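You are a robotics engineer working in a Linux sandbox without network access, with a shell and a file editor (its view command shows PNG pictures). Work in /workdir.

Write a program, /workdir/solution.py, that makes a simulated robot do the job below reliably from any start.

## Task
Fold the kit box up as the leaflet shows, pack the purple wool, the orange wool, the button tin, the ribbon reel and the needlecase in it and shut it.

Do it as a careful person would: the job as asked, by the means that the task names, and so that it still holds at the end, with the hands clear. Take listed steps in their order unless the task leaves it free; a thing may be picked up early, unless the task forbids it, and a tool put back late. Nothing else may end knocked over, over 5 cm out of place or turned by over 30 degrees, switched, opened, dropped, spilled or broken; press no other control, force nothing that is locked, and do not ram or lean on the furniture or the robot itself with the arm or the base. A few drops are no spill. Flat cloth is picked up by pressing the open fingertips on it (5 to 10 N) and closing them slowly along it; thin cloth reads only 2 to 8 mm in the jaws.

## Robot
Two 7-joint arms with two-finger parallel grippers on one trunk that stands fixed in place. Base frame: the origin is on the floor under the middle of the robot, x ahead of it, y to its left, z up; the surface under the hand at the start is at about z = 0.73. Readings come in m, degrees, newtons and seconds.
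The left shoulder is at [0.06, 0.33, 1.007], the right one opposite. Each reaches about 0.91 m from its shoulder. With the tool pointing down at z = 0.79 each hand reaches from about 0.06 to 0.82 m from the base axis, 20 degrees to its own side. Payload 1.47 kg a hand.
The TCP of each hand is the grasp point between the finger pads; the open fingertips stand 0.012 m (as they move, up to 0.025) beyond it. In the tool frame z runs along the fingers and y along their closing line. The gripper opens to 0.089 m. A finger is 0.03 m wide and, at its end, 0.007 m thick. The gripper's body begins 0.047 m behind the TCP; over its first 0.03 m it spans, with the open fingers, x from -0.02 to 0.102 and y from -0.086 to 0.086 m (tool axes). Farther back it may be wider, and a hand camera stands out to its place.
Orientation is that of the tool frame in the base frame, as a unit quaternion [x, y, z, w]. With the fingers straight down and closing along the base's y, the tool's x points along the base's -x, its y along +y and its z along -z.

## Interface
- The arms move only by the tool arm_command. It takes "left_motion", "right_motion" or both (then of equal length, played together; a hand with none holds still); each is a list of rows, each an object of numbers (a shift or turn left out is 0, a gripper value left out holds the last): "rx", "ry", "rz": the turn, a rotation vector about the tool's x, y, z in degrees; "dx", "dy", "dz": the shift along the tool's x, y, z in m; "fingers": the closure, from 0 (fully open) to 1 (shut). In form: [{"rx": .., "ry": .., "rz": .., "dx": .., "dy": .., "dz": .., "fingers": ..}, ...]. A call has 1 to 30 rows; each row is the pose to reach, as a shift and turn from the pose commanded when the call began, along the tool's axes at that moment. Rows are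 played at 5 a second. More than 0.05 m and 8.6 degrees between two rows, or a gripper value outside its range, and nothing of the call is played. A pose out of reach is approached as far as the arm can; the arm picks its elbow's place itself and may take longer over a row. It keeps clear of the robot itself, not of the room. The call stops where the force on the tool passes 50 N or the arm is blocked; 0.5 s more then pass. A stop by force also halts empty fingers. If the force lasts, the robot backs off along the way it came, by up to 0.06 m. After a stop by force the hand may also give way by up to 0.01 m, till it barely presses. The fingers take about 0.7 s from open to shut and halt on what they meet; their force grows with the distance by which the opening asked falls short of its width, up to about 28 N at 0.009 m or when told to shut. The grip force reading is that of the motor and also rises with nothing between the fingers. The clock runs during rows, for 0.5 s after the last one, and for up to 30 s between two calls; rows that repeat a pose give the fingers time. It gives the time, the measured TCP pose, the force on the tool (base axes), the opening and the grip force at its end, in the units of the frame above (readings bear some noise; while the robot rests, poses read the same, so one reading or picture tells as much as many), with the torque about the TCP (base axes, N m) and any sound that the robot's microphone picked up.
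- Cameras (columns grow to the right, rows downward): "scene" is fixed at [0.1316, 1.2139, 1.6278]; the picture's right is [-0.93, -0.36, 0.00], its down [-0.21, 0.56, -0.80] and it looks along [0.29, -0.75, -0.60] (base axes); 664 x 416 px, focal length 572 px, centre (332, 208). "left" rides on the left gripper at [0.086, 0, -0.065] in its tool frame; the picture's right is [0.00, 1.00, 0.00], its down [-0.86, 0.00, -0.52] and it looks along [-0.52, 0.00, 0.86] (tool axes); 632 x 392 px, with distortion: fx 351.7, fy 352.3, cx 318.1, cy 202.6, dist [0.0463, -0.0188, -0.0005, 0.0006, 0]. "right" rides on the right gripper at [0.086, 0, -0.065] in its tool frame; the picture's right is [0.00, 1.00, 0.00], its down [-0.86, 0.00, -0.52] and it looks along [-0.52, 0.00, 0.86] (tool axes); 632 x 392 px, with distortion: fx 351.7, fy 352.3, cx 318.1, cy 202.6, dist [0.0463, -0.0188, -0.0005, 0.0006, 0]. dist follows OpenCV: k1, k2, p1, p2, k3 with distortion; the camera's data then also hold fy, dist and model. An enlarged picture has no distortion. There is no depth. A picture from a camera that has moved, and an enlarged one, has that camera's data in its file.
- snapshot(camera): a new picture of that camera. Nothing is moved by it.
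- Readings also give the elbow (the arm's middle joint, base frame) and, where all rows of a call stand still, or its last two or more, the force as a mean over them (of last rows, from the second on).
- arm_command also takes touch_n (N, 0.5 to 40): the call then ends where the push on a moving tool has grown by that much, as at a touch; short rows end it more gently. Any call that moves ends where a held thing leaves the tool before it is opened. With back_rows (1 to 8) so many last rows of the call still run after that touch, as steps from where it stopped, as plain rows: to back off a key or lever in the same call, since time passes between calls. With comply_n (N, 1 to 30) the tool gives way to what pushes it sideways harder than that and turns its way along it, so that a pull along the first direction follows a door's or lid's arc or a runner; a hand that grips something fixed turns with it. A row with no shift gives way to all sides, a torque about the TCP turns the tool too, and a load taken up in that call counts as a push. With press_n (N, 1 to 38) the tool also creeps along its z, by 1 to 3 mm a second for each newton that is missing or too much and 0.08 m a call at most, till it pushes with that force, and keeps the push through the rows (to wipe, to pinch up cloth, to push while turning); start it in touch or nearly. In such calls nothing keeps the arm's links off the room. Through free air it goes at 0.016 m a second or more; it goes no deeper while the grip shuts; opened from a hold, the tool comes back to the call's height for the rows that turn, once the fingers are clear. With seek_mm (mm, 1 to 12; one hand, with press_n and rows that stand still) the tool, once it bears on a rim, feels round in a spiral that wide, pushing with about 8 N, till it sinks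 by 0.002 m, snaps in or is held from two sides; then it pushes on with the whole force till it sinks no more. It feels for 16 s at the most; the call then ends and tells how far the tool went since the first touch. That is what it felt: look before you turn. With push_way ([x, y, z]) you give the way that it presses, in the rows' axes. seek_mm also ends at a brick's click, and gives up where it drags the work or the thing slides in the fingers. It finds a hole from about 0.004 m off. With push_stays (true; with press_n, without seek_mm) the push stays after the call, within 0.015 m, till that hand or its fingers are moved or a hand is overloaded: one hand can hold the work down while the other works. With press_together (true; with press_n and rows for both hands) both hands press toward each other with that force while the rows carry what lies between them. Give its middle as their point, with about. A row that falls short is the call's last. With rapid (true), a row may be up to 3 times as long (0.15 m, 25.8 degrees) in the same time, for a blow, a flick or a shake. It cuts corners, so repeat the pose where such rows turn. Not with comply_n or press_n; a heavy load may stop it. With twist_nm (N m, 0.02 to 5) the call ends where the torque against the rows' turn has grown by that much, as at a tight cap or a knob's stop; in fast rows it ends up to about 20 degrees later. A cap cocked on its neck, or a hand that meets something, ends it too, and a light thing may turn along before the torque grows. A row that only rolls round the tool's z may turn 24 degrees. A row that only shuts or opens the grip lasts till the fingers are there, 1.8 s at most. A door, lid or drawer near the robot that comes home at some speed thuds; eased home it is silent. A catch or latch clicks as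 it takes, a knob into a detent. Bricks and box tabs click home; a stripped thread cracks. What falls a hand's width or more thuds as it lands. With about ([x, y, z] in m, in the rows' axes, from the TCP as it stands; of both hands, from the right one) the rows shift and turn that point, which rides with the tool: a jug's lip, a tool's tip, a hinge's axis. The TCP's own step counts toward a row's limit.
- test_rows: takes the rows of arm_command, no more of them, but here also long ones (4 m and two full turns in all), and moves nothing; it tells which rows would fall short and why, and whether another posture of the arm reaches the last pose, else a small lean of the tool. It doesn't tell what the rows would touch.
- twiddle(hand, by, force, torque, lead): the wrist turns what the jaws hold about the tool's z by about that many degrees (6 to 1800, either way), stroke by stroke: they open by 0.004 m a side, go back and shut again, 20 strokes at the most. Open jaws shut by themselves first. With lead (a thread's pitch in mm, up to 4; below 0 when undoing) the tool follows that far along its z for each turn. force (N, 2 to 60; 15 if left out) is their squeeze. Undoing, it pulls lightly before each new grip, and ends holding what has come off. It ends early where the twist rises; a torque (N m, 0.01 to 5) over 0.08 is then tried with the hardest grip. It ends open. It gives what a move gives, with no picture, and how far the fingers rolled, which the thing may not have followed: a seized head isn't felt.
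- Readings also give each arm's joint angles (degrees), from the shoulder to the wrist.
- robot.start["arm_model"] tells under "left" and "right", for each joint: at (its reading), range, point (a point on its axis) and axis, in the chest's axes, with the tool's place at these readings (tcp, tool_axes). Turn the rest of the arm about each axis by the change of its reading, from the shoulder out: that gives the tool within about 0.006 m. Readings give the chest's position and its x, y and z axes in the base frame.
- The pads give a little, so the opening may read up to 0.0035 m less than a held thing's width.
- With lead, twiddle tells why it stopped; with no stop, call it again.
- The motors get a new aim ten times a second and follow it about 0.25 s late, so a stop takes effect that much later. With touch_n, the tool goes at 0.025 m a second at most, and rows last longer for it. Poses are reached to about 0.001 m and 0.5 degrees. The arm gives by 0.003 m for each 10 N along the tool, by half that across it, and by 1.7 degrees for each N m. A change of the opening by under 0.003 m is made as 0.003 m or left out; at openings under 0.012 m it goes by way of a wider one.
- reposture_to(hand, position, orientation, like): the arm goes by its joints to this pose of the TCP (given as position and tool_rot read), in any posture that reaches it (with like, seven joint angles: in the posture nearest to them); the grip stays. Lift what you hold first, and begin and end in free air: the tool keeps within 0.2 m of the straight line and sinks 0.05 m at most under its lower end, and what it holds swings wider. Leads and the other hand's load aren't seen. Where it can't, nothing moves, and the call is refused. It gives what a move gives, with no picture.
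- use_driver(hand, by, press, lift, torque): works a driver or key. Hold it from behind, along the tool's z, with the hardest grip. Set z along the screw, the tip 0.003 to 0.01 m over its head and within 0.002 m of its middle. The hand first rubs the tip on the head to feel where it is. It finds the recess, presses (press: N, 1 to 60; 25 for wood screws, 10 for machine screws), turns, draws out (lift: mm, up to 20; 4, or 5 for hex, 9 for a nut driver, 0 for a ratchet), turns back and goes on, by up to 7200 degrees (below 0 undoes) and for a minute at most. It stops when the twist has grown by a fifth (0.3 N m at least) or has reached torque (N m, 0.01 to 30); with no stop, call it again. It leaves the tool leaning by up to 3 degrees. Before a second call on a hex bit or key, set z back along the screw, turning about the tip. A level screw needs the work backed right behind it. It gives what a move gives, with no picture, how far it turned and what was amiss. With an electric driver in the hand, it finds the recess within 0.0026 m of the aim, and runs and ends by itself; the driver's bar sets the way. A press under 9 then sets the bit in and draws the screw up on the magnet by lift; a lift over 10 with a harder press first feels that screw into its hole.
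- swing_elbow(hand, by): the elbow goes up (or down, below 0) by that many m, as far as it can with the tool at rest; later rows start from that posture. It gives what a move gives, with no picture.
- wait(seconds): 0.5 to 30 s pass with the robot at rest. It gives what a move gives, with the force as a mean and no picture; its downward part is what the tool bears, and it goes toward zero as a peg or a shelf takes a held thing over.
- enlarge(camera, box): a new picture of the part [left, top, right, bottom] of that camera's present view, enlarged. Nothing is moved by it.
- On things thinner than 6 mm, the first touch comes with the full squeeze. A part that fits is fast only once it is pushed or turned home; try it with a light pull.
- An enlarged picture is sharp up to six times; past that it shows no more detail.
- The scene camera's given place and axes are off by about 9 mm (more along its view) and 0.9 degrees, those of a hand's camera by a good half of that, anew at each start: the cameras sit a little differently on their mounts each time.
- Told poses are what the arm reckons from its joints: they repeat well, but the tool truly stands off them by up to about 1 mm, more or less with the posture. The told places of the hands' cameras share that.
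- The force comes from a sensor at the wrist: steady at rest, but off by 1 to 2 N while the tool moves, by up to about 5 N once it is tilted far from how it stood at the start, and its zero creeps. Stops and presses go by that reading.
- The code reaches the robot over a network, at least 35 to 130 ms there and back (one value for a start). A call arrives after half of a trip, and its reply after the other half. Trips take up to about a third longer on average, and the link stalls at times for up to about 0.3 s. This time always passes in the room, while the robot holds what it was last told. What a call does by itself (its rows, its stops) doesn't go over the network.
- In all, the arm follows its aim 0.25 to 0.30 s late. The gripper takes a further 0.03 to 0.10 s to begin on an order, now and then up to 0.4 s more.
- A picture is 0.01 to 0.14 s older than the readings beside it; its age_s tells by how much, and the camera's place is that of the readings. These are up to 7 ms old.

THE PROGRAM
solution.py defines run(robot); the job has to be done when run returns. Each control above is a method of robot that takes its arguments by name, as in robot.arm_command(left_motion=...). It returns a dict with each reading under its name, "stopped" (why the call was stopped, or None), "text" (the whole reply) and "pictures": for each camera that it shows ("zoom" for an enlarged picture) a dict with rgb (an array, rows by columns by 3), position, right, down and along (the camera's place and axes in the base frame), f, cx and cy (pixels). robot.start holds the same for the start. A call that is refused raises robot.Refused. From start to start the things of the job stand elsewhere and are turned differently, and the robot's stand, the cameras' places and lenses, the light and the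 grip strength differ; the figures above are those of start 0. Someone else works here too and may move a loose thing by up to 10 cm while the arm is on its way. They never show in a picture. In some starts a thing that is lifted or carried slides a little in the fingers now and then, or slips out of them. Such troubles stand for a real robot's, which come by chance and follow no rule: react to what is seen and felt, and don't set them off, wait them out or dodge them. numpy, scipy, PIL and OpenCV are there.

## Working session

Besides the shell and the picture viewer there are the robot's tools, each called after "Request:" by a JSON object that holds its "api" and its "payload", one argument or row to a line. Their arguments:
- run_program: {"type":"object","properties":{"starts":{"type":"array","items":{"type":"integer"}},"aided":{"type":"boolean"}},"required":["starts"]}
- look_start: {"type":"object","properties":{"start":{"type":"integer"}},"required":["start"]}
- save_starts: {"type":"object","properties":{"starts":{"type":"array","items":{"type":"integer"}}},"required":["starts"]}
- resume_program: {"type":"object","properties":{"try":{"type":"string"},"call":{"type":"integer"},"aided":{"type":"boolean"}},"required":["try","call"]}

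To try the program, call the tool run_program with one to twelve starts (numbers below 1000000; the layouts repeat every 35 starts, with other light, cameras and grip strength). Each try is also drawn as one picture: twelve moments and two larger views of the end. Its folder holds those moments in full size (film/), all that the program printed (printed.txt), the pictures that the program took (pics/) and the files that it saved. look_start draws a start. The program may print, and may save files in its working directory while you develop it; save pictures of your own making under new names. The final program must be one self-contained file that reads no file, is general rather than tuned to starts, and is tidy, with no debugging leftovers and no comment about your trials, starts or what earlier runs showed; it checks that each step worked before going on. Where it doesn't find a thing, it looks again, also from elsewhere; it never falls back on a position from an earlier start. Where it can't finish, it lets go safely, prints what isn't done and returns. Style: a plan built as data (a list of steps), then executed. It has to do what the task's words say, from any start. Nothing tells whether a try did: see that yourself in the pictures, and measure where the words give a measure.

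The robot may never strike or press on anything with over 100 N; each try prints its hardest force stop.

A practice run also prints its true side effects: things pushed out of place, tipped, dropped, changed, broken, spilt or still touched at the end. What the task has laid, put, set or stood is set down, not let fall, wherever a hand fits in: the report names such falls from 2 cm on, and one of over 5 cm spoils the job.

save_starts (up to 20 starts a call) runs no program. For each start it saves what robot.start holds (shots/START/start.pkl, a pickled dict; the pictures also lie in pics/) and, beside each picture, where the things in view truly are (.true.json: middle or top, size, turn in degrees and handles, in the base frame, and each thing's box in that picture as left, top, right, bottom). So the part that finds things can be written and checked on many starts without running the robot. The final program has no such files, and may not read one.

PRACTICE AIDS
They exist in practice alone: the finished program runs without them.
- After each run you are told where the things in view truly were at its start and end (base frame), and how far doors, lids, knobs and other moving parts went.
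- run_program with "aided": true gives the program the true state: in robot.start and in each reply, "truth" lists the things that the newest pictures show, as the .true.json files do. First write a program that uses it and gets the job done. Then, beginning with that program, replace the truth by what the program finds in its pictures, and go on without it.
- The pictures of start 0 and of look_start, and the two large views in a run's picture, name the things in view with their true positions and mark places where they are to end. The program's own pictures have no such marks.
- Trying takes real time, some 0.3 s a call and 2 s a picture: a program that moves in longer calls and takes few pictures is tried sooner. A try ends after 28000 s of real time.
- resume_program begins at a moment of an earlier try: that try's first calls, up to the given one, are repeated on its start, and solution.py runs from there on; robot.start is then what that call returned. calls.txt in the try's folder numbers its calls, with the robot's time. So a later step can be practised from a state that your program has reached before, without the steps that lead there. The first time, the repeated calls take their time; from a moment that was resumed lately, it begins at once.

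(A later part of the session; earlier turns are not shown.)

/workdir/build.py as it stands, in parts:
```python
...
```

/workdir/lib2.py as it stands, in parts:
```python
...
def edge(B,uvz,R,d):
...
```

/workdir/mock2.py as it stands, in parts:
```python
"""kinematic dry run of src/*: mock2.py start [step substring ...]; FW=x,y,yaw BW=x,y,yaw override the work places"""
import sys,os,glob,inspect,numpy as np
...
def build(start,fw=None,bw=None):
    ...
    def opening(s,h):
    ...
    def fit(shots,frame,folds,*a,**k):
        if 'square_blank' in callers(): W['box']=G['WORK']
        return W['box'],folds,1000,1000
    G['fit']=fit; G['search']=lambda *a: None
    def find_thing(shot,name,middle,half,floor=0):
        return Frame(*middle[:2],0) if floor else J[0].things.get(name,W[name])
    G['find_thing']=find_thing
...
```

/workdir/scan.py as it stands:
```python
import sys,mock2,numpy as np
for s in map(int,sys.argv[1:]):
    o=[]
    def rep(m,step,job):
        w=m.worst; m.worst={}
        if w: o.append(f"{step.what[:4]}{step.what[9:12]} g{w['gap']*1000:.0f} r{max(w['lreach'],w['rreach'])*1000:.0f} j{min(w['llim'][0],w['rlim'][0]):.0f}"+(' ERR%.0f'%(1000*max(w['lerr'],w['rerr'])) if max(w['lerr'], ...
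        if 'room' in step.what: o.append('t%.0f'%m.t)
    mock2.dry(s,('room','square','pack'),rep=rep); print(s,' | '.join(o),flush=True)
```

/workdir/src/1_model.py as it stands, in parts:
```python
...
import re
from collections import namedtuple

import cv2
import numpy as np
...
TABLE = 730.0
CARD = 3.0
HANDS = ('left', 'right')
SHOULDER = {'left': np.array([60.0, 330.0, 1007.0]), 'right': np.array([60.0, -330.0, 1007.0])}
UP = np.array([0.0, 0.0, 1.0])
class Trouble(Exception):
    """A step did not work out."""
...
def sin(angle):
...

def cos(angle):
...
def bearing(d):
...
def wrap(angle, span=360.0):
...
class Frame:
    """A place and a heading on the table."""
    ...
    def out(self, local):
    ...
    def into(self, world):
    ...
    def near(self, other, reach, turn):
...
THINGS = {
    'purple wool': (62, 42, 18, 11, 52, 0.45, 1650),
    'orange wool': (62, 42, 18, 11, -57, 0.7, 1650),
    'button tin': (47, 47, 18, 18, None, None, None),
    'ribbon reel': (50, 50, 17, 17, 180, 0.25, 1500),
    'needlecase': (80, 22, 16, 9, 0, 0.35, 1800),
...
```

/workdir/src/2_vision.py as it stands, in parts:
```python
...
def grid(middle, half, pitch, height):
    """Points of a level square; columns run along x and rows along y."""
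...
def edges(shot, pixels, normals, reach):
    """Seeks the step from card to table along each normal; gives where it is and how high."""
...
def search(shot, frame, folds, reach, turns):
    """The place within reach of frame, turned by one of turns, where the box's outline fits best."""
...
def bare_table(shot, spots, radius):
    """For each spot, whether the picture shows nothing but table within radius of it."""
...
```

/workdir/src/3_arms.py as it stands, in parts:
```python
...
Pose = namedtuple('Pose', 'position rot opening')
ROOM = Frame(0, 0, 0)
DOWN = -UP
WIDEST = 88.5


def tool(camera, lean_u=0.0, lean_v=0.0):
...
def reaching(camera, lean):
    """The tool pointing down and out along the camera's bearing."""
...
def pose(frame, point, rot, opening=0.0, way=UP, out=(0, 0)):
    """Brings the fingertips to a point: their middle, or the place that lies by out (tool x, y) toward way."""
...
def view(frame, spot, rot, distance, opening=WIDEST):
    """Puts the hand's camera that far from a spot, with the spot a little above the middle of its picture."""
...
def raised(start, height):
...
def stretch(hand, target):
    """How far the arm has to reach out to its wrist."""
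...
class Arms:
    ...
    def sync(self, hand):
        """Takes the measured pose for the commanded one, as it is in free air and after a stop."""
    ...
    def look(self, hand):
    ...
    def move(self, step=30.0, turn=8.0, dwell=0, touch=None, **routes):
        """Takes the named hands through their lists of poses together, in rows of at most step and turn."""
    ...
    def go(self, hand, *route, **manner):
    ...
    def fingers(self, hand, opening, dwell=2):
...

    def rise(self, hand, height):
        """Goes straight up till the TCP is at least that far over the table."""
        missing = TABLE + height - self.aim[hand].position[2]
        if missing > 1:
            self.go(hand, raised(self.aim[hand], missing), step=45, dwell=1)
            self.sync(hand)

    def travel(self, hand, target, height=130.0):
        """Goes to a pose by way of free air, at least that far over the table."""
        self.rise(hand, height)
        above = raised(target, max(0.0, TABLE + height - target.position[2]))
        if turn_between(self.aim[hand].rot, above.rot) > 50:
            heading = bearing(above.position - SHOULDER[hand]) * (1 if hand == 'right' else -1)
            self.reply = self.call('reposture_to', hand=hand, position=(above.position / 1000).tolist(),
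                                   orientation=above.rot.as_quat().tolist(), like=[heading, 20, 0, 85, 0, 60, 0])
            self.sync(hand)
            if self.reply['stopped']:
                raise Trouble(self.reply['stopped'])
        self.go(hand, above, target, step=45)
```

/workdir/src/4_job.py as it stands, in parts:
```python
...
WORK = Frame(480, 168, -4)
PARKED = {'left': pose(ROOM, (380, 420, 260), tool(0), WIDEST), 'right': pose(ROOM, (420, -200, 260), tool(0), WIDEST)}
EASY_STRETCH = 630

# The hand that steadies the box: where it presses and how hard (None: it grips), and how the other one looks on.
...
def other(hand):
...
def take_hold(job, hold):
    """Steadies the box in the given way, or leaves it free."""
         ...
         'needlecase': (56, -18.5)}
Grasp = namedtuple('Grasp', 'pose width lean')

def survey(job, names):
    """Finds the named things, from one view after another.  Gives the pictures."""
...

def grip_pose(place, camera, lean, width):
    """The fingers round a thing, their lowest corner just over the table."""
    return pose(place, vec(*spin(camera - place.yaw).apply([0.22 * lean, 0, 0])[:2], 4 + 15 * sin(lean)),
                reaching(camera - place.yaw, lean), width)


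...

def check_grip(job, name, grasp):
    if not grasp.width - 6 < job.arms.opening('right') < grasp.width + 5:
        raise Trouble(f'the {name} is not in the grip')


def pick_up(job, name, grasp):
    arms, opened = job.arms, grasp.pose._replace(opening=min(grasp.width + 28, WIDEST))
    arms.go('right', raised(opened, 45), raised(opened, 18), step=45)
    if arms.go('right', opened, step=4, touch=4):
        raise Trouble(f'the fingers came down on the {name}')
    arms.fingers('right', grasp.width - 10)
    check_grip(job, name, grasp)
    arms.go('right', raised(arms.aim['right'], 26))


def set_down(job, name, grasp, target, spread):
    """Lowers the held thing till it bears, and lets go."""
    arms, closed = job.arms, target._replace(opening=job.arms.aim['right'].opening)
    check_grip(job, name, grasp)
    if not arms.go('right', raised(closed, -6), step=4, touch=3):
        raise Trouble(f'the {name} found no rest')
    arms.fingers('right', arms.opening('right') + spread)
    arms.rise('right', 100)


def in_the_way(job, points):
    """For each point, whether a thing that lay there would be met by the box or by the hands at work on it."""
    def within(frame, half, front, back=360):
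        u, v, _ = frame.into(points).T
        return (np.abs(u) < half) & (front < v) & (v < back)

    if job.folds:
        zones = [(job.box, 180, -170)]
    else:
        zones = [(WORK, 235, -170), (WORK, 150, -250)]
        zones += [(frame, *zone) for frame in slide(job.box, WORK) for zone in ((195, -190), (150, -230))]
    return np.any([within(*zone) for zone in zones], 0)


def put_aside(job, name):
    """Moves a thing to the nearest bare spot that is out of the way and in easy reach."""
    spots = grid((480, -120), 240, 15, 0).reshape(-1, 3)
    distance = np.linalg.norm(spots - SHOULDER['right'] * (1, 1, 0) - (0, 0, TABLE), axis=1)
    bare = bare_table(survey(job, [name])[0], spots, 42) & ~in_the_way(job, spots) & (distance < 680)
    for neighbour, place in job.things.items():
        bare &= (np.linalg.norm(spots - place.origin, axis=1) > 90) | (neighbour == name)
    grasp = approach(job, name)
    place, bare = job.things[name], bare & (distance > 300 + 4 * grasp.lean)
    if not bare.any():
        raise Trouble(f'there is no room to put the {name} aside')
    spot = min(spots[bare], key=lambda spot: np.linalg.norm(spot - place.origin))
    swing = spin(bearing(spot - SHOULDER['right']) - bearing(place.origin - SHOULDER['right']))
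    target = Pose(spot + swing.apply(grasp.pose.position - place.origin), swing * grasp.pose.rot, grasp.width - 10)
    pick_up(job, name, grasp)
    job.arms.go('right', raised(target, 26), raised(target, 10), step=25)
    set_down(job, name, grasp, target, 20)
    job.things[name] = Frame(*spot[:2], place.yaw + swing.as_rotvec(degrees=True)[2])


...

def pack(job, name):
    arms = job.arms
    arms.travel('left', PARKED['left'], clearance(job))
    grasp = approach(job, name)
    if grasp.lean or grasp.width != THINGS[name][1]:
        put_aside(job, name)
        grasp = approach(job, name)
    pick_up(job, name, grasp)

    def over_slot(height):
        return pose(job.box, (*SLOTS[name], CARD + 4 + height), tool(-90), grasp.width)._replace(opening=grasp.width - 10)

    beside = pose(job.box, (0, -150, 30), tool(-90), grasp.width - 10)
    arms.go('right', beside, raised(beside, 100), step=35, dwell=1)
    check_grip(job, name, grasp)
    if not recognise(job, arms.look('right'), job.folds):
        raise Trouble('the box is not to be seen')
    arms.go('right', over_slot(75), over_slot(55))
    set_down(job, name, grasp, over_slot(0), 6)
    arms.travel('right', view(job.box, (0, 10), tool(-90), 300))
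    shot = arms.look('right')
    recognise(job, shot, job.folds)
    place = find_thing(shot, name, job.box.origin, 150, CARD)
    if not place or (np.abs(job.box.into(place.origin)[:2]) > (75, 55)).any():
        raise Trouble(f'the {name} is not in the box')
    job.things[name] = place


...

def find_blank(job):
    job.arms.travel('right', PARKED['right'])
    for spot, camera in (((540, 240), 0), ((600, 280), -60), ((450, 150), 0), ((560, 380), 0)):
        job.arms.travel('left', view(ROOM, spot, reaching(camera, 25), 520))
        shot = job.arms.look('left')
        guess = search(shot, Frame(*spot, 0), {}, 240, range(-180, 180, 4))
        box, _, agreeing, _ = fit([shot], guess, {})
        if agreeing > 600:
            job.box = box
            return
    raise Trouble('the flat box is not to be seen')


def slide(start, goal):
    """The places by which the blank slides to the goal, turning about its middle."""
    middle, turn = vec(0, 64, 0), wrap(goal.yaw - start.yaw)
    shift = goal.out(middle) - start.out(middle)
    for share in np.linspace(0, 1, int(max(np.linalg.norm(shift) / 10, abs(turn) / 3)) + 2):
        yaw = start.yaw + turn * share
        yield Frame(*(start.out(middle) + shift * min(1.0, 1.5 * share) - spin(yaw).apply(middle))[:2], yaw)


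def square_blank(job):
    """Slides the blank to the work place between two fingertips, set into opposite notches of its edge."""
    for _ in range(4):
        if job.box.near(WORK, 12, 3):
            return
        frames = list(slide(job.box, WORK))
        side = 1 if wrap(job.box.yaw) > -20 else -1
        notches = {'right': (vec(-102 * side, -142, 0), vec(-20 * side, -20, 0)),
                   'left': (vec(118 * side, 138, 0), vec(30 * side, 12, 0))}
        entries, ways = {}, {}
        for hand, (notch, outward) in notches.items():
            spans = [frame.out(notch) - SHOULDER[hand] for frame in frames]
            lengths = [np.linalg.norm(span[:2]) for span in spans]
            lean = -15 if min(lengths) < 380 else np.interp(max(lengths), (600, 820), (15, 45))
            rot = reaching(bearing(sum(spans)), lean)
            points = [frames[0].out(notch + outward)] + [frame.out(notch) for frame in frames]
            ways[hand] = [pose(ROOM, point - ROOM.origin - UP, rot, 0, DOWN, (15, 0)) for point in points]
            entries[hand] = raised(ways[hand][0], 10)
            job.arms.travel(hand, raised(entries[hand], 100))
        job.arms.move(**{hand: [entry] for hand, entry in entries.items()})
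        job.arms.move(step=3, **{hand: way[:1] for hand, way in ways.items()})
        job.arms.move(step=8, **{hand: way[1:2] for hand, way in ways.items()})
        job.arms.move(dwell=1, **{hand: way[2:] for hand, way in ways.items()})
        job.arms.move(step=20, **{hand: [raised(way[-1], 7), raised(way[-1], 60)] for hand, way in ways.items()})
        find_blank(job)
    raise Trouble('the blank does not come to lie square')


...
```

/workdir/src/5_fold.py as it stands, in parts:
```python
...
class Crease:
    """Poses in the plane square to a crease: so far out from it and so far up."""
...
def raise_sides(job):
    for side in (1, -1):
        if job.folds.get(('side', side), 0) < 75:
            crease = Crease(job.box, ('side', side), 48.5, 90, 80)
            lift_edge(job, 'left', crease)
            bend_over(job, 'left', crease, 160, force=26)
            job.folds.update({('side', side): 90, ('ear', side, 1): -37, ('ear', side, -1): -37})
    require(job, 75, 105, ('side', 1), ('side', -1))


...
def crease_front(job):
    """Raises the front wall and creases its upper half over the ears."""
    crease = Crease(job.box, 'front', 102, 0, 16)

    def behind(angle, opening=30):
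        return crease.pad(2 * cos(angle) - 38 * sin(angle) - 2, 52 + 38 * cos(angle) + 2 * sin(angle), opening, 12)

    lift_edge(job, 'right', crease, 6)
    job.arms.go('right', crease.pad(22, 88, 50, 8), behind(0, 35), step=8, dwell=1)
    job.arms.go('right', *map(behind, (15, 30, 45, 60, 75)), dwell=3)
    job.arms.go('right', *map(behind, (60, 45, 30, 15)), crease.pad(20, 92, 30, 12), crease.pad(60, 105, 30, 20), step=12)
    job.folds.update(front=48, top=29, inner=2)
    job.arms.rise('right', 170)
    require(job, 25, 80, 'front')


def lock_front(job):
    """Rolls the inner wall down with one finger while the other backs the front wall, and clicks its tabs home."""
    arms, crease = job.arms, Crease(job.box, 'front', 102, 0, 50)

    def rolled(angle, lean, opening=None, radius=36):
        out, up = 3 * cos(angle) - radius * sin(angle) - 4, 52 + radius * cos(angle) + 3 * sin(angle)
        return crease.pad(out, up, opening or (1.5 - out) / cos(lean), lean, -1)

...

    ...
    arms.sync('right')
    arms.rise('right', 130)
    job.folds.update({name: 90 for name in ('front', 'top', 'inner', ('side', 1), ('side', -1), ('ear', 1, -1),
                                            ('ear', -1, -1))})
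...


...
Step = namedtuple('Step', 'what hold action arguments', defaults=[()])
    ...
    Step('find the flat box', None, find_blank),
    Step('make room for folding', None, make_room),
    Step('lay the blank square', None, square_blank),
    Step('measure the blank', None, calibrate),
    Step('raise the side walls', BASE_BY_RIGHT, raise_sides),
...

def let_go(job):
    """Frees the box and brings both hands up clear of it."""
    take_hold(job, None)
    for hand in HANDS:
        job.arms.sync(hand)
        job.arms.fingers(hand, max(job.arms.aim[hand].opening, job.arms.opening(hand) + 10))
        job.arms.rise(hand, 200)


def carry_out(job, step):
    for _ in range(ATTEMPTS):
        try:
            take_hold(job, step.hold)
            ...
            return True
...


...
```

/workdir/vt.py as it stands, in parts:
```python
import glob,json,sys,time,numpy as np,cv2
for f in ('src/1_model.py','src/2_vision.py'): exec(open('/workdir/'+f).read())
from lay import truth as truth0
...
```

```bash
cd /workdir && python3 - <<'EOF'
def sub(f,old,new,cnt=1):
    s=open(f).read(); assert old in s,(f,old[:60]); open(f,'w').write(s.replace(old,new) if cnt==0 else s.replace(old,new,cnt))
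def between(f,a,b,new):
    s=open(f).read(); i=s.index(a); j=s.index(b,i) if b else len(s); open(f,'w').write(s[:i]+new+s[j:])
A,J,F='src/3_arms.py','src/4_job.py','src/5_fold.py'
sub(A,"WIDEST = 88.5\n","WIDEST = 88.5\nEASY_STRETCH = 630\n"); sub(J,"EASY_STRETCH = 630\n","")
between(A,"    def rise(","    def travel(",'''    def rise(self, hand, height):
        """Goes up till the TCP is at least that far over the table, drawing in if the arm is stretched."""
        target = raised(self.aim[hand], TABLE + height - self.aim[hand].position[2])
        if target.position[2] > self.aim[hand].position[2] + 1:
            inward = (SHOULDER[hand] - target.position) * (1, 1, 0)
            inward *= 1.2 * max(0.0, stretch(hand, target) - EASY_STRETCH) / np.linalg.norm(inward)
            self.go(hand, target._replace(position=target.position + inward), step=45, dwell=1)
            self.sync(hand)

''')
sub(J,"Grasp = namedtuple('Grasp', 'pose width lean')","Grasp = namedtuple('Grasp', 'camera lean width')")
between(J,"def grip_pose","def check_grip",'''def grip_pose(place, grasp):
    """The fingers round a thing, their lowest corner just over the table.  The grasp goes by the thing's heading."""
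    beyond = 0.22 * grasp.lean
    return pose(place, (beyond * cos(grasp.camera), beyond * sin(grasp.camera), 4 + 15 * sin(grasp.lean)),
                reaching(grasp.camera, grasp.lean), grasp.width)


def choose_grasp(name, place):
    """The plainest grasp that is in reach: upright and across the thing, if that can be."""
    length, width = THINGS[name][:2]
    outward = bearing(place.origin - SHOULDER['right']) - place.yaw
    ways = [(0, outward, width)] if length == width else [
        (abs(askew), askew, width) for askew in range(-30, 31, 10)] + [(length - 25, 90, length)]
    options = []
    for cost, camera, span in ways:
        for lean in (0, 15, 25, 35, 45, 55):
            usual = outward if lean else -10 - place.yaw
            grasp = Grasp(usual + wrap(camera - usual, 180), lean, span)
            strain = max(0.0, stretch('right', raised(grip_pose(place, grasp), 30)) - EASY_STRETCH + 8)
            options.append((cost + lean + 8 * strain, grasp))
    return min(options)[1]


def approach(job, name):
    """Brings the right hand close before a thing, measures where it lies now and gives the grasp for it."""
    for _ in range(4):
        before = job.things[name]
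        grasp = choose_grasp(name, before)
        target = grip_pose(before, grasp)
        job.arms.travel('right', Pose(target.position - target.rot.apply(UP * 110), target.rot, WIDEST), 100)
        place = find_thing(job.arms.look('right'), name, before.origin, 150)
        if not place:
            survey(job, [name])
            continue
        job.things[name] = Frame(*place.origin[:2], before.yaw + wrap(place.yaw - before.yaw, 180))
        if job.things[name].near(before, 25, 15):
            return grasp
    raise Trouble(f'the {name} is not to be seen')


''')
sub(J,"arms, opened = job.arms, grasp.pose._replace(opening=min(grasp.width + 28, WIDEST))","arms, opened = job.arms, grip_pose(job.things[name], grasp)._replace(opening=min(grasp.width + 28, WIDEST))")
sub(J,"    arms.rise('right', 100)\n","    arms.rise('right', 130)\n")
sub(J,'''def in_the_way(job, points):
    """For each point, whether a thing that lay there would be met by the box or by the hands at work on it."""
    def within(frame, half, front, back=360):
        u, v, _ = frame.into(points).T
        return (np.abs(u) < half) & (front < v) & (v < back)
''','''def in_the_way(job, points, margin=0):
    """For each point, whether a thing that lay there would be met by the box or by the hands at work on it."""
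    def within(frame, half, front):
        u, v, _ = frame.into(points).T
        return (np.abs(u) < half + margin) & (front - margin < v) & (v < 360 + margin)
''')
between(J,"def put_aside","def pack",'''def put_aside(job, name, shots):
    """Moves a thing to the nearest spot that the pictures show bare and that is out of the way and in easy reach."""
    grasp = approach(job, name)
    place, spots = job.things[name], grid((480, -120), 240, 10, 0).reshape(-1, 3)
    distance = np.linalg.norm((spots - SHOULDER['right'])[:, :2], axis=1)
    free = np.any([bare_table(shot, spots, 42) for shot in shots], 0) & ~in_the_way(job, spots, 10)
    free &= (300 + 4 * grasp.lean < distance) & (distance < 680)
    for neighbour in set(job.things) - {name}:
        free &= np.linalg.norm(spots - job.things[neighbour].origin, axis=1) > 85
    if not free.any():
        raise Trouble(f'there is no room to put the {name} aside')
    spot = min(spots[free], key=lambda spot: np.linalg.norm(spot - place.origin))
    swing = bearing(spot - SHOULDER['right']) - bearing(place.origin - SHOULDER['right'])
    goal = Frame(*spot[:2], place.yaw + swing)
    pick_up(job, name, grasp)
    target = grip_pose(goal, grasp)._replace(opening=job.arms.aim['right'].opening)
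    job.arms.go('right', raised(target, 26), raised(target, 10), step=25)
    set_down(job, name, grasp, target, 20)
    job.things[name] = Frame(*spot[:2], goal.yaw if THINGS[name][0] > THINGS[name][1] else 0)


def make_room(job):
    job.arms.travel('left', PARKED['left'])
    for _ in range(len(THINGS) + 2):
        shots = survey(job, THINGS)
        obstacles = [name for name, place in job.things.items() if in_the_way(job, place.origin[None])[0]]
        if not obstacles:
            return
        put_aside(job, min(obstacles, key=lambda name: job.things[name].origin[1]), shots)
    raise Trouble('things still lie in the way')


''')
sub(J,"        put_aside(job, name)\n","        put_aside(job, name, survey(job, [name]))\n")
between(J,"def square_blank",None,'''def peg(frame, notch, rot, lean, back=0.0):
    """The leaning, shut fingertips on the table, snug in a notch of the blank's edge or that far out of it."""
    apex, normals = notch
    along, across = (frame.rot.inv().apply(rot.apply(axis))[:2] for axis in ((1, 0, 0), (0, 1, 0)))
    corners = np.array([along / cos(lean) * run + across * side for side in (-8, 8)
                        for run in (CARD * cos(lean) / sin(lean), -CARD * sin(lean) / cos(lean))])
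    point = np.linalg.solve(normals, normals @ apex - (corners @ normals.T).min(0))
    point += back * normals.sum(0) / np.linalg.norm(normals.sum(0))
    return pose(ROOM, frame.out((*point, -1)) - ROOM.origin, rot, 0, DOWN, (15, 0))


def cage(hand, frames, notch):
    """The poses by which a fingertip enters a notch and goes with it, leaning the way that suits the arm best."""
    def strain(way):
        stretches = [stretch(hand, target) for target in way]
        return max(0.0, max(stretches) - EASY_STRETCH + 15) + max(0.0, 290 - min(stretches))

    outward = bearing(frames[0].out((*notch[0], 0)) - SHOULDER[hand])
    choices = [(-90, 35), (-60, 35), (-30, 35), (0, 35)] if hand == 'left' else [(outward, 35), (outward, 48)]
    return min(([peg(frames[0], notch, reaching(camera, lean), lean, 25)]
                + [peg(frame, notch, reaching(camera, lean), lean) for frame in frames]
                for camera, lean in choices), key=strain)


def square_blank(job):
    """Slides the blank to the work place between two fingertips, set into opposite notches of its edge."""
    arms = job.arms
    find_blank(job)
    if job.box.near(WORK, 12, 3):
        return
    frames, side = list(slide(job.box, WORK)), 1 if wrap(job.box.yaw) > -20 else -1
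    ways = {hand: cage(hand, frames, [np.multiply(part, (side, 1)) for part in notch])
            for hand, notch in NOTCHES.items()}
    for hand, way in ways.items():
        arms.travel(hand, raised(way[0], 70))
    arms.move(**{hand: [raised(way[0], 8)] for hand, way in ways.items()})
    arms.move(step=3, **{hand: way[:1] for hand, way in ways.items()})
    arms.move(step=8, **{hand: way[1:2] for hand, way in ways.items()})
    arms.move(dwell=1, **{hand: way[2:] for hand, way in ways.items()})
    arms.move(step=20, **{hand: [raised(way[-1], 7), raised(way[-1], 60)] for hand, way in ways.items()})
    job.box = WORK
    find_blank(job)
    if not job.box.near(WORK, 12, 3):
        raise Trouble('the blank does not lie square')


def calibrate(job, views):
    """Measures the blank from several sides, and with it how the hands' cameras sit on their mounts."""
    shots = []
    for hand in views:
        job.arms.travel(other(hand), PARKED[other(hand)])
        for v, camera, lean in views[hand]:
            job.arms.travel(hand, view(ROOM, job.box.out((0, v, 0))[:2], reaching(camera, lean), 330))
            shots.append(job.arms.look(hand))
    job.box, _, agreeing, visible = fit(shots, job.box, {}, mounts=[job.arms.mounts[hand] for hand in views])
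    if agreeing < 0.6 * visible:
        find_blank(job)
        raise Trouble('the pictures of the blank disagree')
''')
between(J,"def find_blank","def slide",'''# Each notch: its tip, and the outward normals of its two edges.
NOTCHES = {'right': ((-93.3, -133.2), ((0, -1), (-1, 0))), 'left': ((99.6, 129.2), ((0, 1), (0.743, -0.669)))}
# Each view: the v of the spot looked at, the camera's bearing and the lean.
FIRST_VIEWS = {'left': ((150, 0, 25), (-20, 0, 25), (64, -90, 15), (64, 90, 0))}
FULL_VIEWS = {'right': ((-50, -94, 0), (-100, 0, 25), (20, 80, 30)),
              'left': ((64, -90, 20), (190, 0, 25), (-60, 0, 25), (30, 86, 0))}


def find_blank(job):
    job.arms.travel('right', PARKED['right'])
    first = job.box.out((0, 64, 0))[:2] if job.box else (540, 240)
    for spot, camera in ((first, 0), ((600, 280), -60), ((450, 150), 0), ((560, 380), 0)):
        job.arms.travel('left', view(ROOM, spot, reaching(camera, 25), 480))
        shot = job.arms.look('left')
        guess = search(shot, Frame(*spot, 0), {}, 240, range(-180, 180, 4))
        box, _, agreeing, _ = fit([shot], guess, {})
        if agreeing > 600:
            job.box = box
            return
    raise Trouble('the flat box is not to be seen')


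''')
sub(F,"    Step('make room for folding'","    Step('measure the blank where it lies', None, calibrate, [FIRST_VIEWS]),\n    Step('make room for folding'")
sub(F,"Step('measure the blank', None, calibrate),","Step('measure the blank at the work place', None, calibrate, [FULL_VIEWS]),")
sub(F,"Crease(job.box, 'front', 102, 0, 16)","Crease(job.box, 'front', 102, 0, 80)")
sub(F,"force=26)","force=31)")
between(F,"def let_go","def carry_out",'''def let_go(job):
    """Frees the box and brings both hands up clear of it."""
    with suppress(Trouble):
        take_hold(job, None)
    for hand in HANDS:
        with suppress(Trouble):
            job.arms.sync(hand)
            job.arms.fingers(hand, min(max(job.arms.aim[hand].opening, job.arms.opening(hand) + 10), WIDEST))
            job.arms.rise(hand, 200)


''')
sub('src/1_model.py',"from collections import namedtuple\n","from collections import namedtuple\nfrom contextlib import suppress\n")
sub('mock2.py',"        if 'square_blank' in callers(): W['box']=G['WORK']\n","        if 'square_blank' in callers() and J[0].box is G['WORK']: W['box']=G['WORK']\n")
sub('mock2.py',"        return Frame(*middle[:2],0) if floor else","        return Frame(*middle[:2],0) if floor else")
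sub('scan.py',"('room','square','pack')","tuple(__import__('os').environ.get('S','room,square,pack').split(','))")
EOF
export S=square,measure; (python3 scan.py $(seq 0 2 34) > /tmp/a.txt 2>&1 & python3 scan.py $(seq 1 2 33) > /tmp/b.txt 2>&1; wait); cat /tmp/a.txt /tmp/b.txt | sed 's/meashe//g;s/lay lan//' | cut -c1-100 | paste - - | column -t -s$'\t'
```

```text
bash: column: command not found
```

```bash
cd /workdir; cat /tmp/a.txt | head -60; echo; cat /tmp/b.txt | head -60; wc -l src/* dev.py build.py
```

```text
0 meashe  g275 r458 j22 | lay lan g174 r487 j25 | meashe  g136 r536 j24
2 meashe  g251 r403 j12 | lay lan g208 r489 j30 | meashe  g136 r536 j24
4 meashe  g240 r451 j23 | lay lan g197 r525 j31 | meashe  g136 r536 j24
6 meashe  g108 r451 j35 | lay lan g100 r628 j23 | meashe  g136 r536 j24
8 meashe  g142 r403 j10 | lay lan g183 r489 j19 | meashe  g136 r536 j24
10 meashe  g125 r423 j30 | lay lan g81 r609 j18 | meashe  g136 r536 j24
12 meashe  g194 r446 j32 | lay lan g177 r567 j27 | meashe  g136 r536 j24
14 meashe  g172 r504 j44 | lay lan g196 r504 j25 | meashe  g136 r536 j24
16 meashe  g202 r452 j24 | lay lan g200 r529 j19 | meashe  g136 r536 j24
18 meashe  g275 r425 j15 | lay lan g203 r524 j29 | meashe  g136 r536 j24
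20 meashe  g206 r490 j28 | lay lan g180 r512 j20 | meashe  g136 r536 j24
22 meashe  g155 r524 j46 | lay lan g168 r559 j19 | meashe  g136 r536 j24
24 meashe  g223 r416 j25 | lay lan g180 r539 j27 | meashe  g136 r536 j24
26 meashe  g183 r478 j33 | lay lan g175 r572 j30 | meashe  g136 r536 j24
28 meashe  g233 r489 j36 | lay lan g174 r600 j29 | meashe  g136 r536 j24
30 meashe  g275 r534 j44 | lay lan g178 r592 j28 | meashe  g136 r536 j24
32 meashe  g214 r403 j9 | lay lan g187 r489 j19 | meashe  g136 r536 j24
34 meashe  g161 r479 j32 | lay lan g185 r559 j19 | meashe  g136 r536 j24

1 meashe  g181 r493 j40 | lay lan g172 r602 j29 | meashe  g136 r536 j24
3 meashe  g272 r403 j7 | lay lan g209 r489 j26 | meashe  g136 r536 j24
5 meashe  g215 r499 j30 | lay lan g131 r621 j20 | meashe  g136 r536 j24
7 meashe  g230 r476 j30 | lay lan g186 r568 j31 | meashe  g136 r536 j24
9 meashe  g275 r403 j11 | lay lan g209 r489 j29 | meashe  g136 r536 j24
11 meashe  g272 r450 j19 | lay lan g160 r603 j20 | meashe  g136 r536 j24
13 meashe  g264 r423 j24 | lay lan g177 r544 j27 | meashe  g136 r536 j24
15 meashe  g196 r444 j28 | lay lan g173 r444 j25 | meashe  g136 r536 j24
17 meashe  g275 r447 j27 | lay lan g178 r568 j27 | meashe  g136 r536 j24
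19 meashe  g267 r438 j28 | lay lan g175 r563 j27 | meashe  g136 r536 j24
21 meashe  g230 r403 j9 | lay lan g183 r489 j27 | meashe  g136 r536 j24
23 meashe  g201 r403 j16 | lay lan g152 r523 j20 | meashe  g136 r536 j24
25 meashe  g257 r404 j19 | lay lan g180 r517 j27 | meashe  g136 r536 j24
27 meashe  g235 r459 j25 | lay lan g191 r545 j30 | meashe  g136 r536 j24
29 meashe  g275 r493 j28 | lay lan g203 r558 j31 | meashe  g136 r536 j24
31 meashe  g181 r465 j36 | lay lan g178 r580 j27 | meashe  g136 r536 j24
33 meashe  g236 r473 j34 | lay lan g174 r589 j28 | meashe  g136 r536 j24
  141 src/1_model.py
  217 src/2_vision.py
  160 src/3_arms.py
  368 src/4_job.py
  268 src/5_fold.py
  104 dev.py
   12 build.py
 1270 total
```

```bash
cd /workdir; cat src/1_model.py src/2_vision.py
```

```text
"""Folds the kit box, packs the five things into it and shuts it.

Lengths are in mm and angles in degrees.  The box frame has its origin on the table under the
middle of the box's base; u runs along the front wall, v from the front wall to the lid, z up.
"""
import re
from collections import namedtuple
from contextlib import suppress

import cv2
import numpy as np
from scipy.optimize import least_squares
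from scipy.spatial.transform import Rotation

TABLE = 730.0
CARD = 3.0
HANDS = ('left', 'right')
SHOULDER = {'left': np.array([60.0, 330.0, 1007.0]), 'right': np.array([60.0, -330.0, 1007.0])}
UP = np.array([0.0, 0.0, 1.0])


class Trouble(Exception):
    """A step did not work out."""


def vec(*values):
    return np.array(values, float)


def sin(angle):
    return np.sin(np.radians(angle))


def cos(angle):
    return np.cos(np.radians(angle))


def bearing(d):
    return float(np.degrees(np.arctan2(d[1], d[0])))


def wrap(angle, span=360.0):
    return (angle + span / 2) % span - span / 2


def spin(angle):
    return Rotation.from_euler('z', angle, degrees=True)


class Frame:
    """A place and a heading on the table."""

    def __init__(self, x, y, yaw):
        self.origin, self.yaw, self.rot = vec(x, y, TABLE), float(yaw), spin(yaw)

    def out(self, local):
        return self.origin + self.rot.apply(np.array(local, float))

    def into(self, world):
        return self.rot.inv().apply(world - self.origin)

    def toward(self, other, share):
        x, y, _ = self.origin + (other.origin - self.origin) * share
        return Frame(x, y, self.yaw + (other.yaw - self.yaw) * share)

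    def near(self, other, reach, turn):
        return np.linalg.norm(self.origin - other.origin) < reach and abs(wrap(self.yaw - other.yaw)) < turn


# ---------------------------------------------------------------- the box and the things

def both_sides(half):
    return half + [(-u, v) for u, v in half[::-1]]


# name: (parent, point on the crease, way out from the crease, outline on the flat blank)
PANELS = {
    'base': (None, (0, 0), (0, 0), both_sides([(96.5, -76.5), (96.5, 76.5)])),
    'front': ('base', (0, -76.5), (0, -1), both_sides([(98, -76.5), (98, -125.7)])),
    'top': ('front', (0, -125.7), (0, -1), both_sides([(93.3, -125.7), (93.3, -132.4)])),
    'inner': ('top', (0, -132.4), (0, -1), both_sides(
        [(93.3, -132.4), (91, -179.4), (70.5, -179.4), (69.5, -182.6), (36.5, -182.6)])),
    'back': ('base', (0, 76.5), (0, 1), both_sides([(98, 76.5), (98, 125.6)])),
    'lid': ('back', (0, 125.6), (0, 1), both_sides([(92, 125.6), (92, 268.7)])),
    'flap': ('lid', (0, 268.7), (0, 1), both_sides([(86.5, 268.7), (75.5, 307.5)])),
}
SIDE = [(96.5, -73.3), (145, -73.3), (145, 73.3), (96.5, 73.3)]
WING = [(92, 130.5), (100, 132.4), (107, 137.4), (116, 147.4), (124, 159.4), (132.7, 175.4), (132.7, 244.8),
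        (92, 260.8)]
EAR = {1: [(99.5, 73.3), (143.3, 73.3), (143.3, 108.7), (133, 129.2), (99.5, 129.2)],
       -1: [(99.5, -73.3), (143.3, -73.3), (143.3, -112), (133, -133.2), (99.5, -133.2)]}
for _side in (1, -1):
    PANELS['side', _side] = ('base', (96.5 * _side, 0), (_side, 0), np.multiply(SIDE, (_side, 1)))
    PANELS['wing', _side] = ('lid', (92 * _side, 222), (_side, 0), np.multiply(WING, (_side, 1)))
    for _end in (1, -1):
        PANELS['ear', _side, _end] = (('side', _side), (120 * _side, 73.3 * _end), (0, _end),
                                      np.multiply(EAR[_end], (_side, 1)))


def layout(frame, folds):
    """For each panel the matrix that takes its points on the flat blank to the room, creases standing at folds."""
    places = {'base': np.column_stack([frame.rot.as_matrix(), frame.origin])}
    for name, (parent, crease, (a, b), _) in PANELS.items():
        if parent:
            angle, pivot = folds.get(name, 0.0), vec(*crease, CARD / 2)
            cross = np.array([[0, 0, -a], [0, 0, -b], [a, b, 0]], float)
            turn = np.eye(3) + sin(angle) * cross + (1 - cos(angle)) * cross @ cross
            places[name] = places[parent] @ np.block([[turn, (pivot - turn @ pivot)[:, None]], [vec(0, 0, 0, 1)]])
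    return places


def put(place, points):
    return points @ place[:, :3].T + place[:, 3]


def face(name, height):
    corners = np.array(PANELS[name][3], float)
    return np.column_stack([corners, np.full(len(corners), height)])


def solid(name):
    return np.vstack([face(name, 0), face(name, CARD)])


# name: (length, width, height, height of what is seen from above, hue, least strength of colour, area seen)
THINGS = {
    'purple wool': (62, 42, 18, 11, 52, 0.45, 1650),
    'orange wool': (62, 42, 18, 11, -57, 0.7, 1650),
    'button tin': (47, 47, 18, 18, None, None, None),
    'ribbon reel': (50, 50, 17, 17, 180, 0.25, 1500),
    'needlecase': (80, 22, 16, 9, 0, 0.35, 1800),
}


def footprint(name, place):
    """Points that fill a thing's outline on the table."""
    length, width = THINGS[name][:2]
    a, b = np.meshgrid(np.linspace(-1, 1, 13), np.linspace(-1, 1, 9))
    if length == width:
        a, b = a * np.sqrt(1 - b * b / 2), b * np.sqrt(1 - a * a / 2)
    return place.out(np.column_stack([a.ravel() * length / 2, b.ravel() * width / 2, 0 * a.ravel()]))


# ---------------------------------------------------------------- seeing

class Shot:
    """A hand camera's picture without distortion; mount is that camera's shift and turn off its told place."""

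    def __init__(self, picture, mount):
        self.lens = np.array([[picture['f'], 0, picture['cx']],
                              [0, picture.get('fy', picture['f']), picture['cy']], [0, 0, 1]], float)
        rgb = np.asarray(picture['rgb'], np.float32)
        self.rgb = cv2.undistort(rgb, self.lens, np.array(picture.get('dist', [0] * 5), float))
        self.position = np.array(picture['position']) * 1000
        self.axes = np.array([picture['right'], picture['down'], picture['along']], float).T
        self.mount = mount
        grey = self.rgb.mean(2)
        self.lit = cv2.erode(np.uint8(grey > 0.4 * np.median(grey)), np.ones((3, 3))).astype(np.float32)
        self.light = np.log(grey + 6)
        logs = np.log(self.rgb + 6)
        self.warmth = logs[..., 0] - logs[..., 2]
        self.cardness = self.warmth + 0.3 * self.light
        tint = logs[..., [0, 2]] - logs[..., 1:2]
        self.tint = tint - np.median(tint[self.lit > 0], 0)

    def project(self, points):
        axes = self.axes @ Rotation.from_rotvec(self.mount[3:], degrees=True).as_matrix()
        seen = (points - self.position - self.axes @ self.mount[:3]) @ axes @ self.lens.T
        return seen[..., :2] / np.maximum(seen[..., 2:], 1.0)


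def sample(image, pixels):
    pixels = pixels.astype(np.float32)
    return cv2.remap(image, pixels[..., 0], pixels[..., 1], cv2.INTER_LINEAR)


def grid(middle, half, pitch, height):
    """Points of a level square; columns run along x and rows along y."""
    steps = np.arange(-half, half + pitch / 2, pitch)
    x, y = np.meshgrid(middle[0] + steps, middle[1] + steps)
    return np.stack([x, y, np.full_like(x, TABLE + height)], -1)


def paint(shape, outlines):
    mask = np.zeros(shape, np.uint8)
    for corners in outlines:
        cv2.fillConvexPoly(mask, cv2.convexHull(np.int32(np.clip(corners, -2e4, 2e4) * 16)), 1, shift=4)
    return mask


def silhouette(shot, places):
    """For each panel: its points that lie on the box's outline in the picture, and the outline's normals there."""
    mask = paint(np.multiply(shot.lit.shape, 4),
                 [shot.project(put(places[name], solid(name))) * 4 + 1.5 for name in PANELS])
    for name in PANELS:
        points, normals = [], []
        for corners in (face(name, 0), face(name, CARD)):
            pixels = shot.project(put(places[name], corners))
            for a, b, run in zip(corners, np.roll(corners, -1, 0), np.roll(pixels, -1, 0) - pixels):
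                count = int(np.linalg.norm(b - a) / 5)
                if count >= 2 and np.linalg.norm(run) > 4:
                    points += [np.linspace(a, b, count + 2)[1:-1]] * 2
                    normals += [np.tile(vec(run[1], -run[0]) * side / np.linalg.norm(run), (count, 1))
                                for side in (1, -1)]
        if points:
            points, normals = np.vstack(points), np.vstack(normals)
            pixels = shot.project(put(places[name], points))
            covered = sample(mask, (pixels[:, None] + normals[:, None] * vec(-1, 0.6, 2, 4, 7)[:, None]) * 4 + 1.5)
            keep = (covered[:, 0] > 0) & ~covered[:, 1:].any(1)
            if keep.any():
                yield name, points[keep], pixels[keep], normals[keep]


def edges(shot, pixels, normals, reach):
    """Seeks the step from card to table along each normal; gives where it is and how high."""
    steps = np.arange(-reach - 2, reach + 2.1, 0.5)
    line = pixels[:, None] + normals[:, None] * steps[:, None]
    across = normals[:, None, ::-1] * (1, -1)
    profile = sum(sample(shot.cardness, line + k * across) for k in (-2, -1, 0, 1, 2)) / 5
    drop = cv2.filter2D(profile, -1, vec(1, 2, 2, 1.5, 0, -1.5, -2, -2, -1)[None] / 6.5)
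    lit = cv2.erode(sample(shot.lit, line), np.ones((1, 9))) > 0.99
    best = np.argmax((drop * lit * (1 - 0.4 * (steps / reach) ** 2))[:, 4:-4], 1) + 4
    before, peak, after = (drop[np.arange(len(best)), best + k] for k in (-1, 0, 1))
    nudge = np.clip((after - before) / np.maximum(2 * (2 * peak - before - after), 1e-6), -1, 1)
    return pixels + normals * (steps[best] + 0.5 * nudge)[:, None], peak * lit[np.arange(len(best)), best]


def fit(shots, frame, folds, loose=None, mounts=(), reaches=(12, 6, 3, 3)):
    """Fits the box's place to its outline in the pictures, and with it the creases in loose (name: how
    uncertain) and the given camera mounts.  Gives the place, the folds, and how much of the outline agrees
    and how much is in view."""
    loose = loose or {}
    first = 3 + len(loose)
    values = np.concatenate([frame.origin[:2], [frame.yaw], [folds.get(name, 0.0) for name in loose], *mounts])
    expected = np.concatenate([values[:first], np.zeros(6 * len(mounts))])
    spread = np.concatenate([[10, 10, 4], list(loose.values()), np.tile([4, 4, 4, 0.4, 0.4, 0.4], len(mounts))])

    def adopt(values):
        for k, mount in enumerate(mounts):
            mount[:] = values[first + 6 * k:first + 6 * k + 6]
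        return Frame(*values[:3]), {**folds, **dict(zip(loose, values[3:first]))}

    def misses(values):
        places = layout(*adopt(values))
        return np.concatenate([(values - expected) / spread] + [
            ((shot.project(put(places[name], points)) - found) * normals).sum(1)
            for shot, name, points, found, normals in matches])

    for reach in reaches:
        matches, visible = [], 0
        for shot in shots:
            parts = [(name, points, *edges(shot, pixels, normals, reach), normals)
                     for name, points, pixels, normals in silhouette(shot, layout(*adopt(values)))]
            for name, points, found, height, normals in parts:
                good = height > 0.09
                visible += np.count_nonzero(height)
                matches.append((shot, name, points[good], found[good], normals[good]))
        values = least_squares(misses, values, loss='cauchy', f_scale=reach / 5, max_nfev=15).x
    return *adopt(values), 5 * int((np.abs(misses(values)[len(values):]) < 1.2).sum()), 5 * visible


def likeliest_fold(shot, frame, folds, name, angles=range(-45, 130, 3)):
    """The angle of one crease at which the box's outline meets most edges in the picture."""
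    def score(angle):
        parts = silhouette(shot, layout(frame, {**folds, name: angle}))
        heights = [edges(shot, pixels, normals, 3)[1] for _, _, pixels, normals in parts]
        return sum(np.where(h == 0, 0, np.clip(h - 0.1, -0.1, 0.1)).sum() for h in heights)
    return float(max(angles, key=score))


def search(shot, frame, folds, reach, turns):
    """The place within reach of frame, turned by one of turns, where the box's outline fits best."""
    pitch, half, ways = 4, 400, ((1, 0), (0, 1))
    pixels = shot.project(grid(frame.origin, half + reach, pitch, 0))
    seen = cv2.erode(np.uint8(sample(shot.lit, pixels) > 0.99), np.ones((3, 3)))
    warmth = sample(cv2.blur(shot.warmth, (3, 3)), pixels)
    slopes = [np.clip(cv2.Sobel(warmth, cv2.CV_32F, *way) / 4, -0.12, 0.12) * seen for way in ways]
    eye = shot.position - frame.origin
    best = (-np.inf, frame)
    for turn in turns:
        places = layout(Frame(*frame.origin[:2], frame.yaw + turn), folds)
        solids = [put(places[name], solid(name)) - frame.origin for name in PANELS]
        cast = [eye + (points - eye) * eye[2] / np.maximum(eye[2] - points[:, 2:], 20) for points in solids]
        mask = paint((2 * half // pitch + 1,) * 2, [(points[:, :2] + half) / pitch for points in cast])
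        mask = cv2.GaussianBlur(mask.astype(np.float32), (0, 0), 1.0)
        score = sum(cv2.matchTemplate(slope, cv2.Sobel(mask, cv2.CV_32F, *way), cv2.TM_CCORR)
                    for slope, way in zip(slopes, ways))
        _, top, _, at = cv2.minMaxLoc(score)
        if top > best[0]:
            best = (top, Frame(*(frame.origin[:2] + vec(*at) * pitch - reach), frame.yaw + turn))
    return best[1]


def find_label(shot, points, pitch):
    """The tin's label: a pale disc with print on it, paler than the rim round it."""
    pixels = shot.project(points)
    light = cv2.GaussianBlur(sample(shot.light, pixels), (0, 0), 0.7 / pitch)
    seen = sample(shot.lit, pixels)

    def ring(image, radius):
        return np.array([cv2.warpAffine(image, np.array([[1, 0, -radius * cos(a) / pitch],
                                                         [0, 1, -radius * sin(a) / pitch]]), image.shape[::-1])
                         for a in range(0, 360, 20)])

    def over_label(image):
        return cv2.blur(image, (int(26 / pitch) | 1,) * 2)

    step = ring(light, 18) - np.minimum(ring(light, 22), ring(light, 25))
    score = np.percentile(step, 20, axis=0) + 0.2 * step.mean(0)
    printed = np.sqrt(np.maximum(over_label(light * light) - over_label(light) ** 2, 0))
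    colour = np.linalg.norm(over_label(sample(shot.tint, pixels)), axis=2)
    score *= (ring(seen, 26).min(0) > 0.99) & (colour < 0.3) & (printed > 0.03)
    _, top, _, (column, row) = cv2.minMaxLoc(score)
    if top < 0.13:
        return None
    peak = (score > 0.75 * top) & (np.linalg.norm(points - points[row, column], axis=2) < 6)
    return Frame(*points[peak].mean(0)[:2], 0)


def find_thing(shot, name, middle, half, floor=0.0):
    """Where a thing lies, if the picture shows it whole within half of middle; the heading is its long way."""
    length, width, _, level, hue, strength, area = THINGS[name]
    pitch = 1.0 if half < 200 else 1.5
    points = grid(middle, half, pitch, floor + level)
    if hue is None:
        return find_label(shot, points, pitch)
    pixels = shot.project(points)
    tint = sample(cv2.blur(shot.tint, (3, 3)), pixels)
    hues = np.degrees(np.arctan2(tint[..., 1], tint[..., 0]))
    mask = np.uint8((np.abs(wrap(hues - hue)) < (40 if hue == 180 else 22)) & (np.linalg.norm(tint, axis=2) > strength))
    mask = cv2.morphologyEx(mask, cv2.MORPH_CLOSE, np.ones((3, 3)))
    blobs = cv2.findContours(mask, cv2.RETR_EXTERNAL, cv2.CHAIN_APPROX_NONE)[0]
    mask = cv2.morphologyEx(cv2.drawContours(mask, blobs, -1, 1, -1), cv2.MORPH_OPEN, np.ones((5, 5)))
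    blobs = [cv2.convexHull(blob) for blob in cv2.findContours(mask, cv2.RETR_EXTERNAL, cv2.CHAIN_APPROX_NONE)[0]]
    blobs = [blob for blob in blobs if 0.6 < cv2.contourArea(blob) * pitch ** 2 / area < 1.8]
    if not blobs:
        return None
    blob = max(blobs, key=cv2.contourArea)
    rim = pixels[blob[:, 0, 1], blob[:, 0, 0]]
    if rim.min() < 3 or (rim > np.subtract(shot.lit.shape[::-1], 4)).any() or blob.min() < 1 \
            or blob.max() > len(mask) - 2:
        return None
    (column, row), (along, across), heading = cv2.minAreaRect(blob)
    if 'wool' in name:
        inside = cv2.erode(paint(mask.shape, [blob[:, 0]]), np.ones((7, 7))) > 0
        light = sample(shot.light, pixels)
        dx, dy = (cv2.Sobel(light, cv2.CV_32F, *way)[inside] for way in ((1, 0), (0, 1)))
        along, across = (np.abs(dx * cos(a) + dy * sin(a)).mean() for a in (heading, heading + 90))
    x, y = points[0, 0, :2] + vec(column, row) * pitch
    return Frame(x, y, heading if along > across else heading + 90)


def bare_table(shot, spots, radius):
    """For each spot, whether the picture shows nothing but table within radius of it."""
    disc = np.array([(r * cos(a), r * sin(a), 0) for r in (radius, radius / 2) for a in range(0, 360, 20)])
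    pixels = shot.project(spots[:, None] + disc)
    plain = np.linalg.norm(sample(cv2.blur(shot.tint, (7, 7)), pixels), axis=2) < 0.17
    return (plain & (sample(shot.lit, pixels) > 0.99)).all(1)
```

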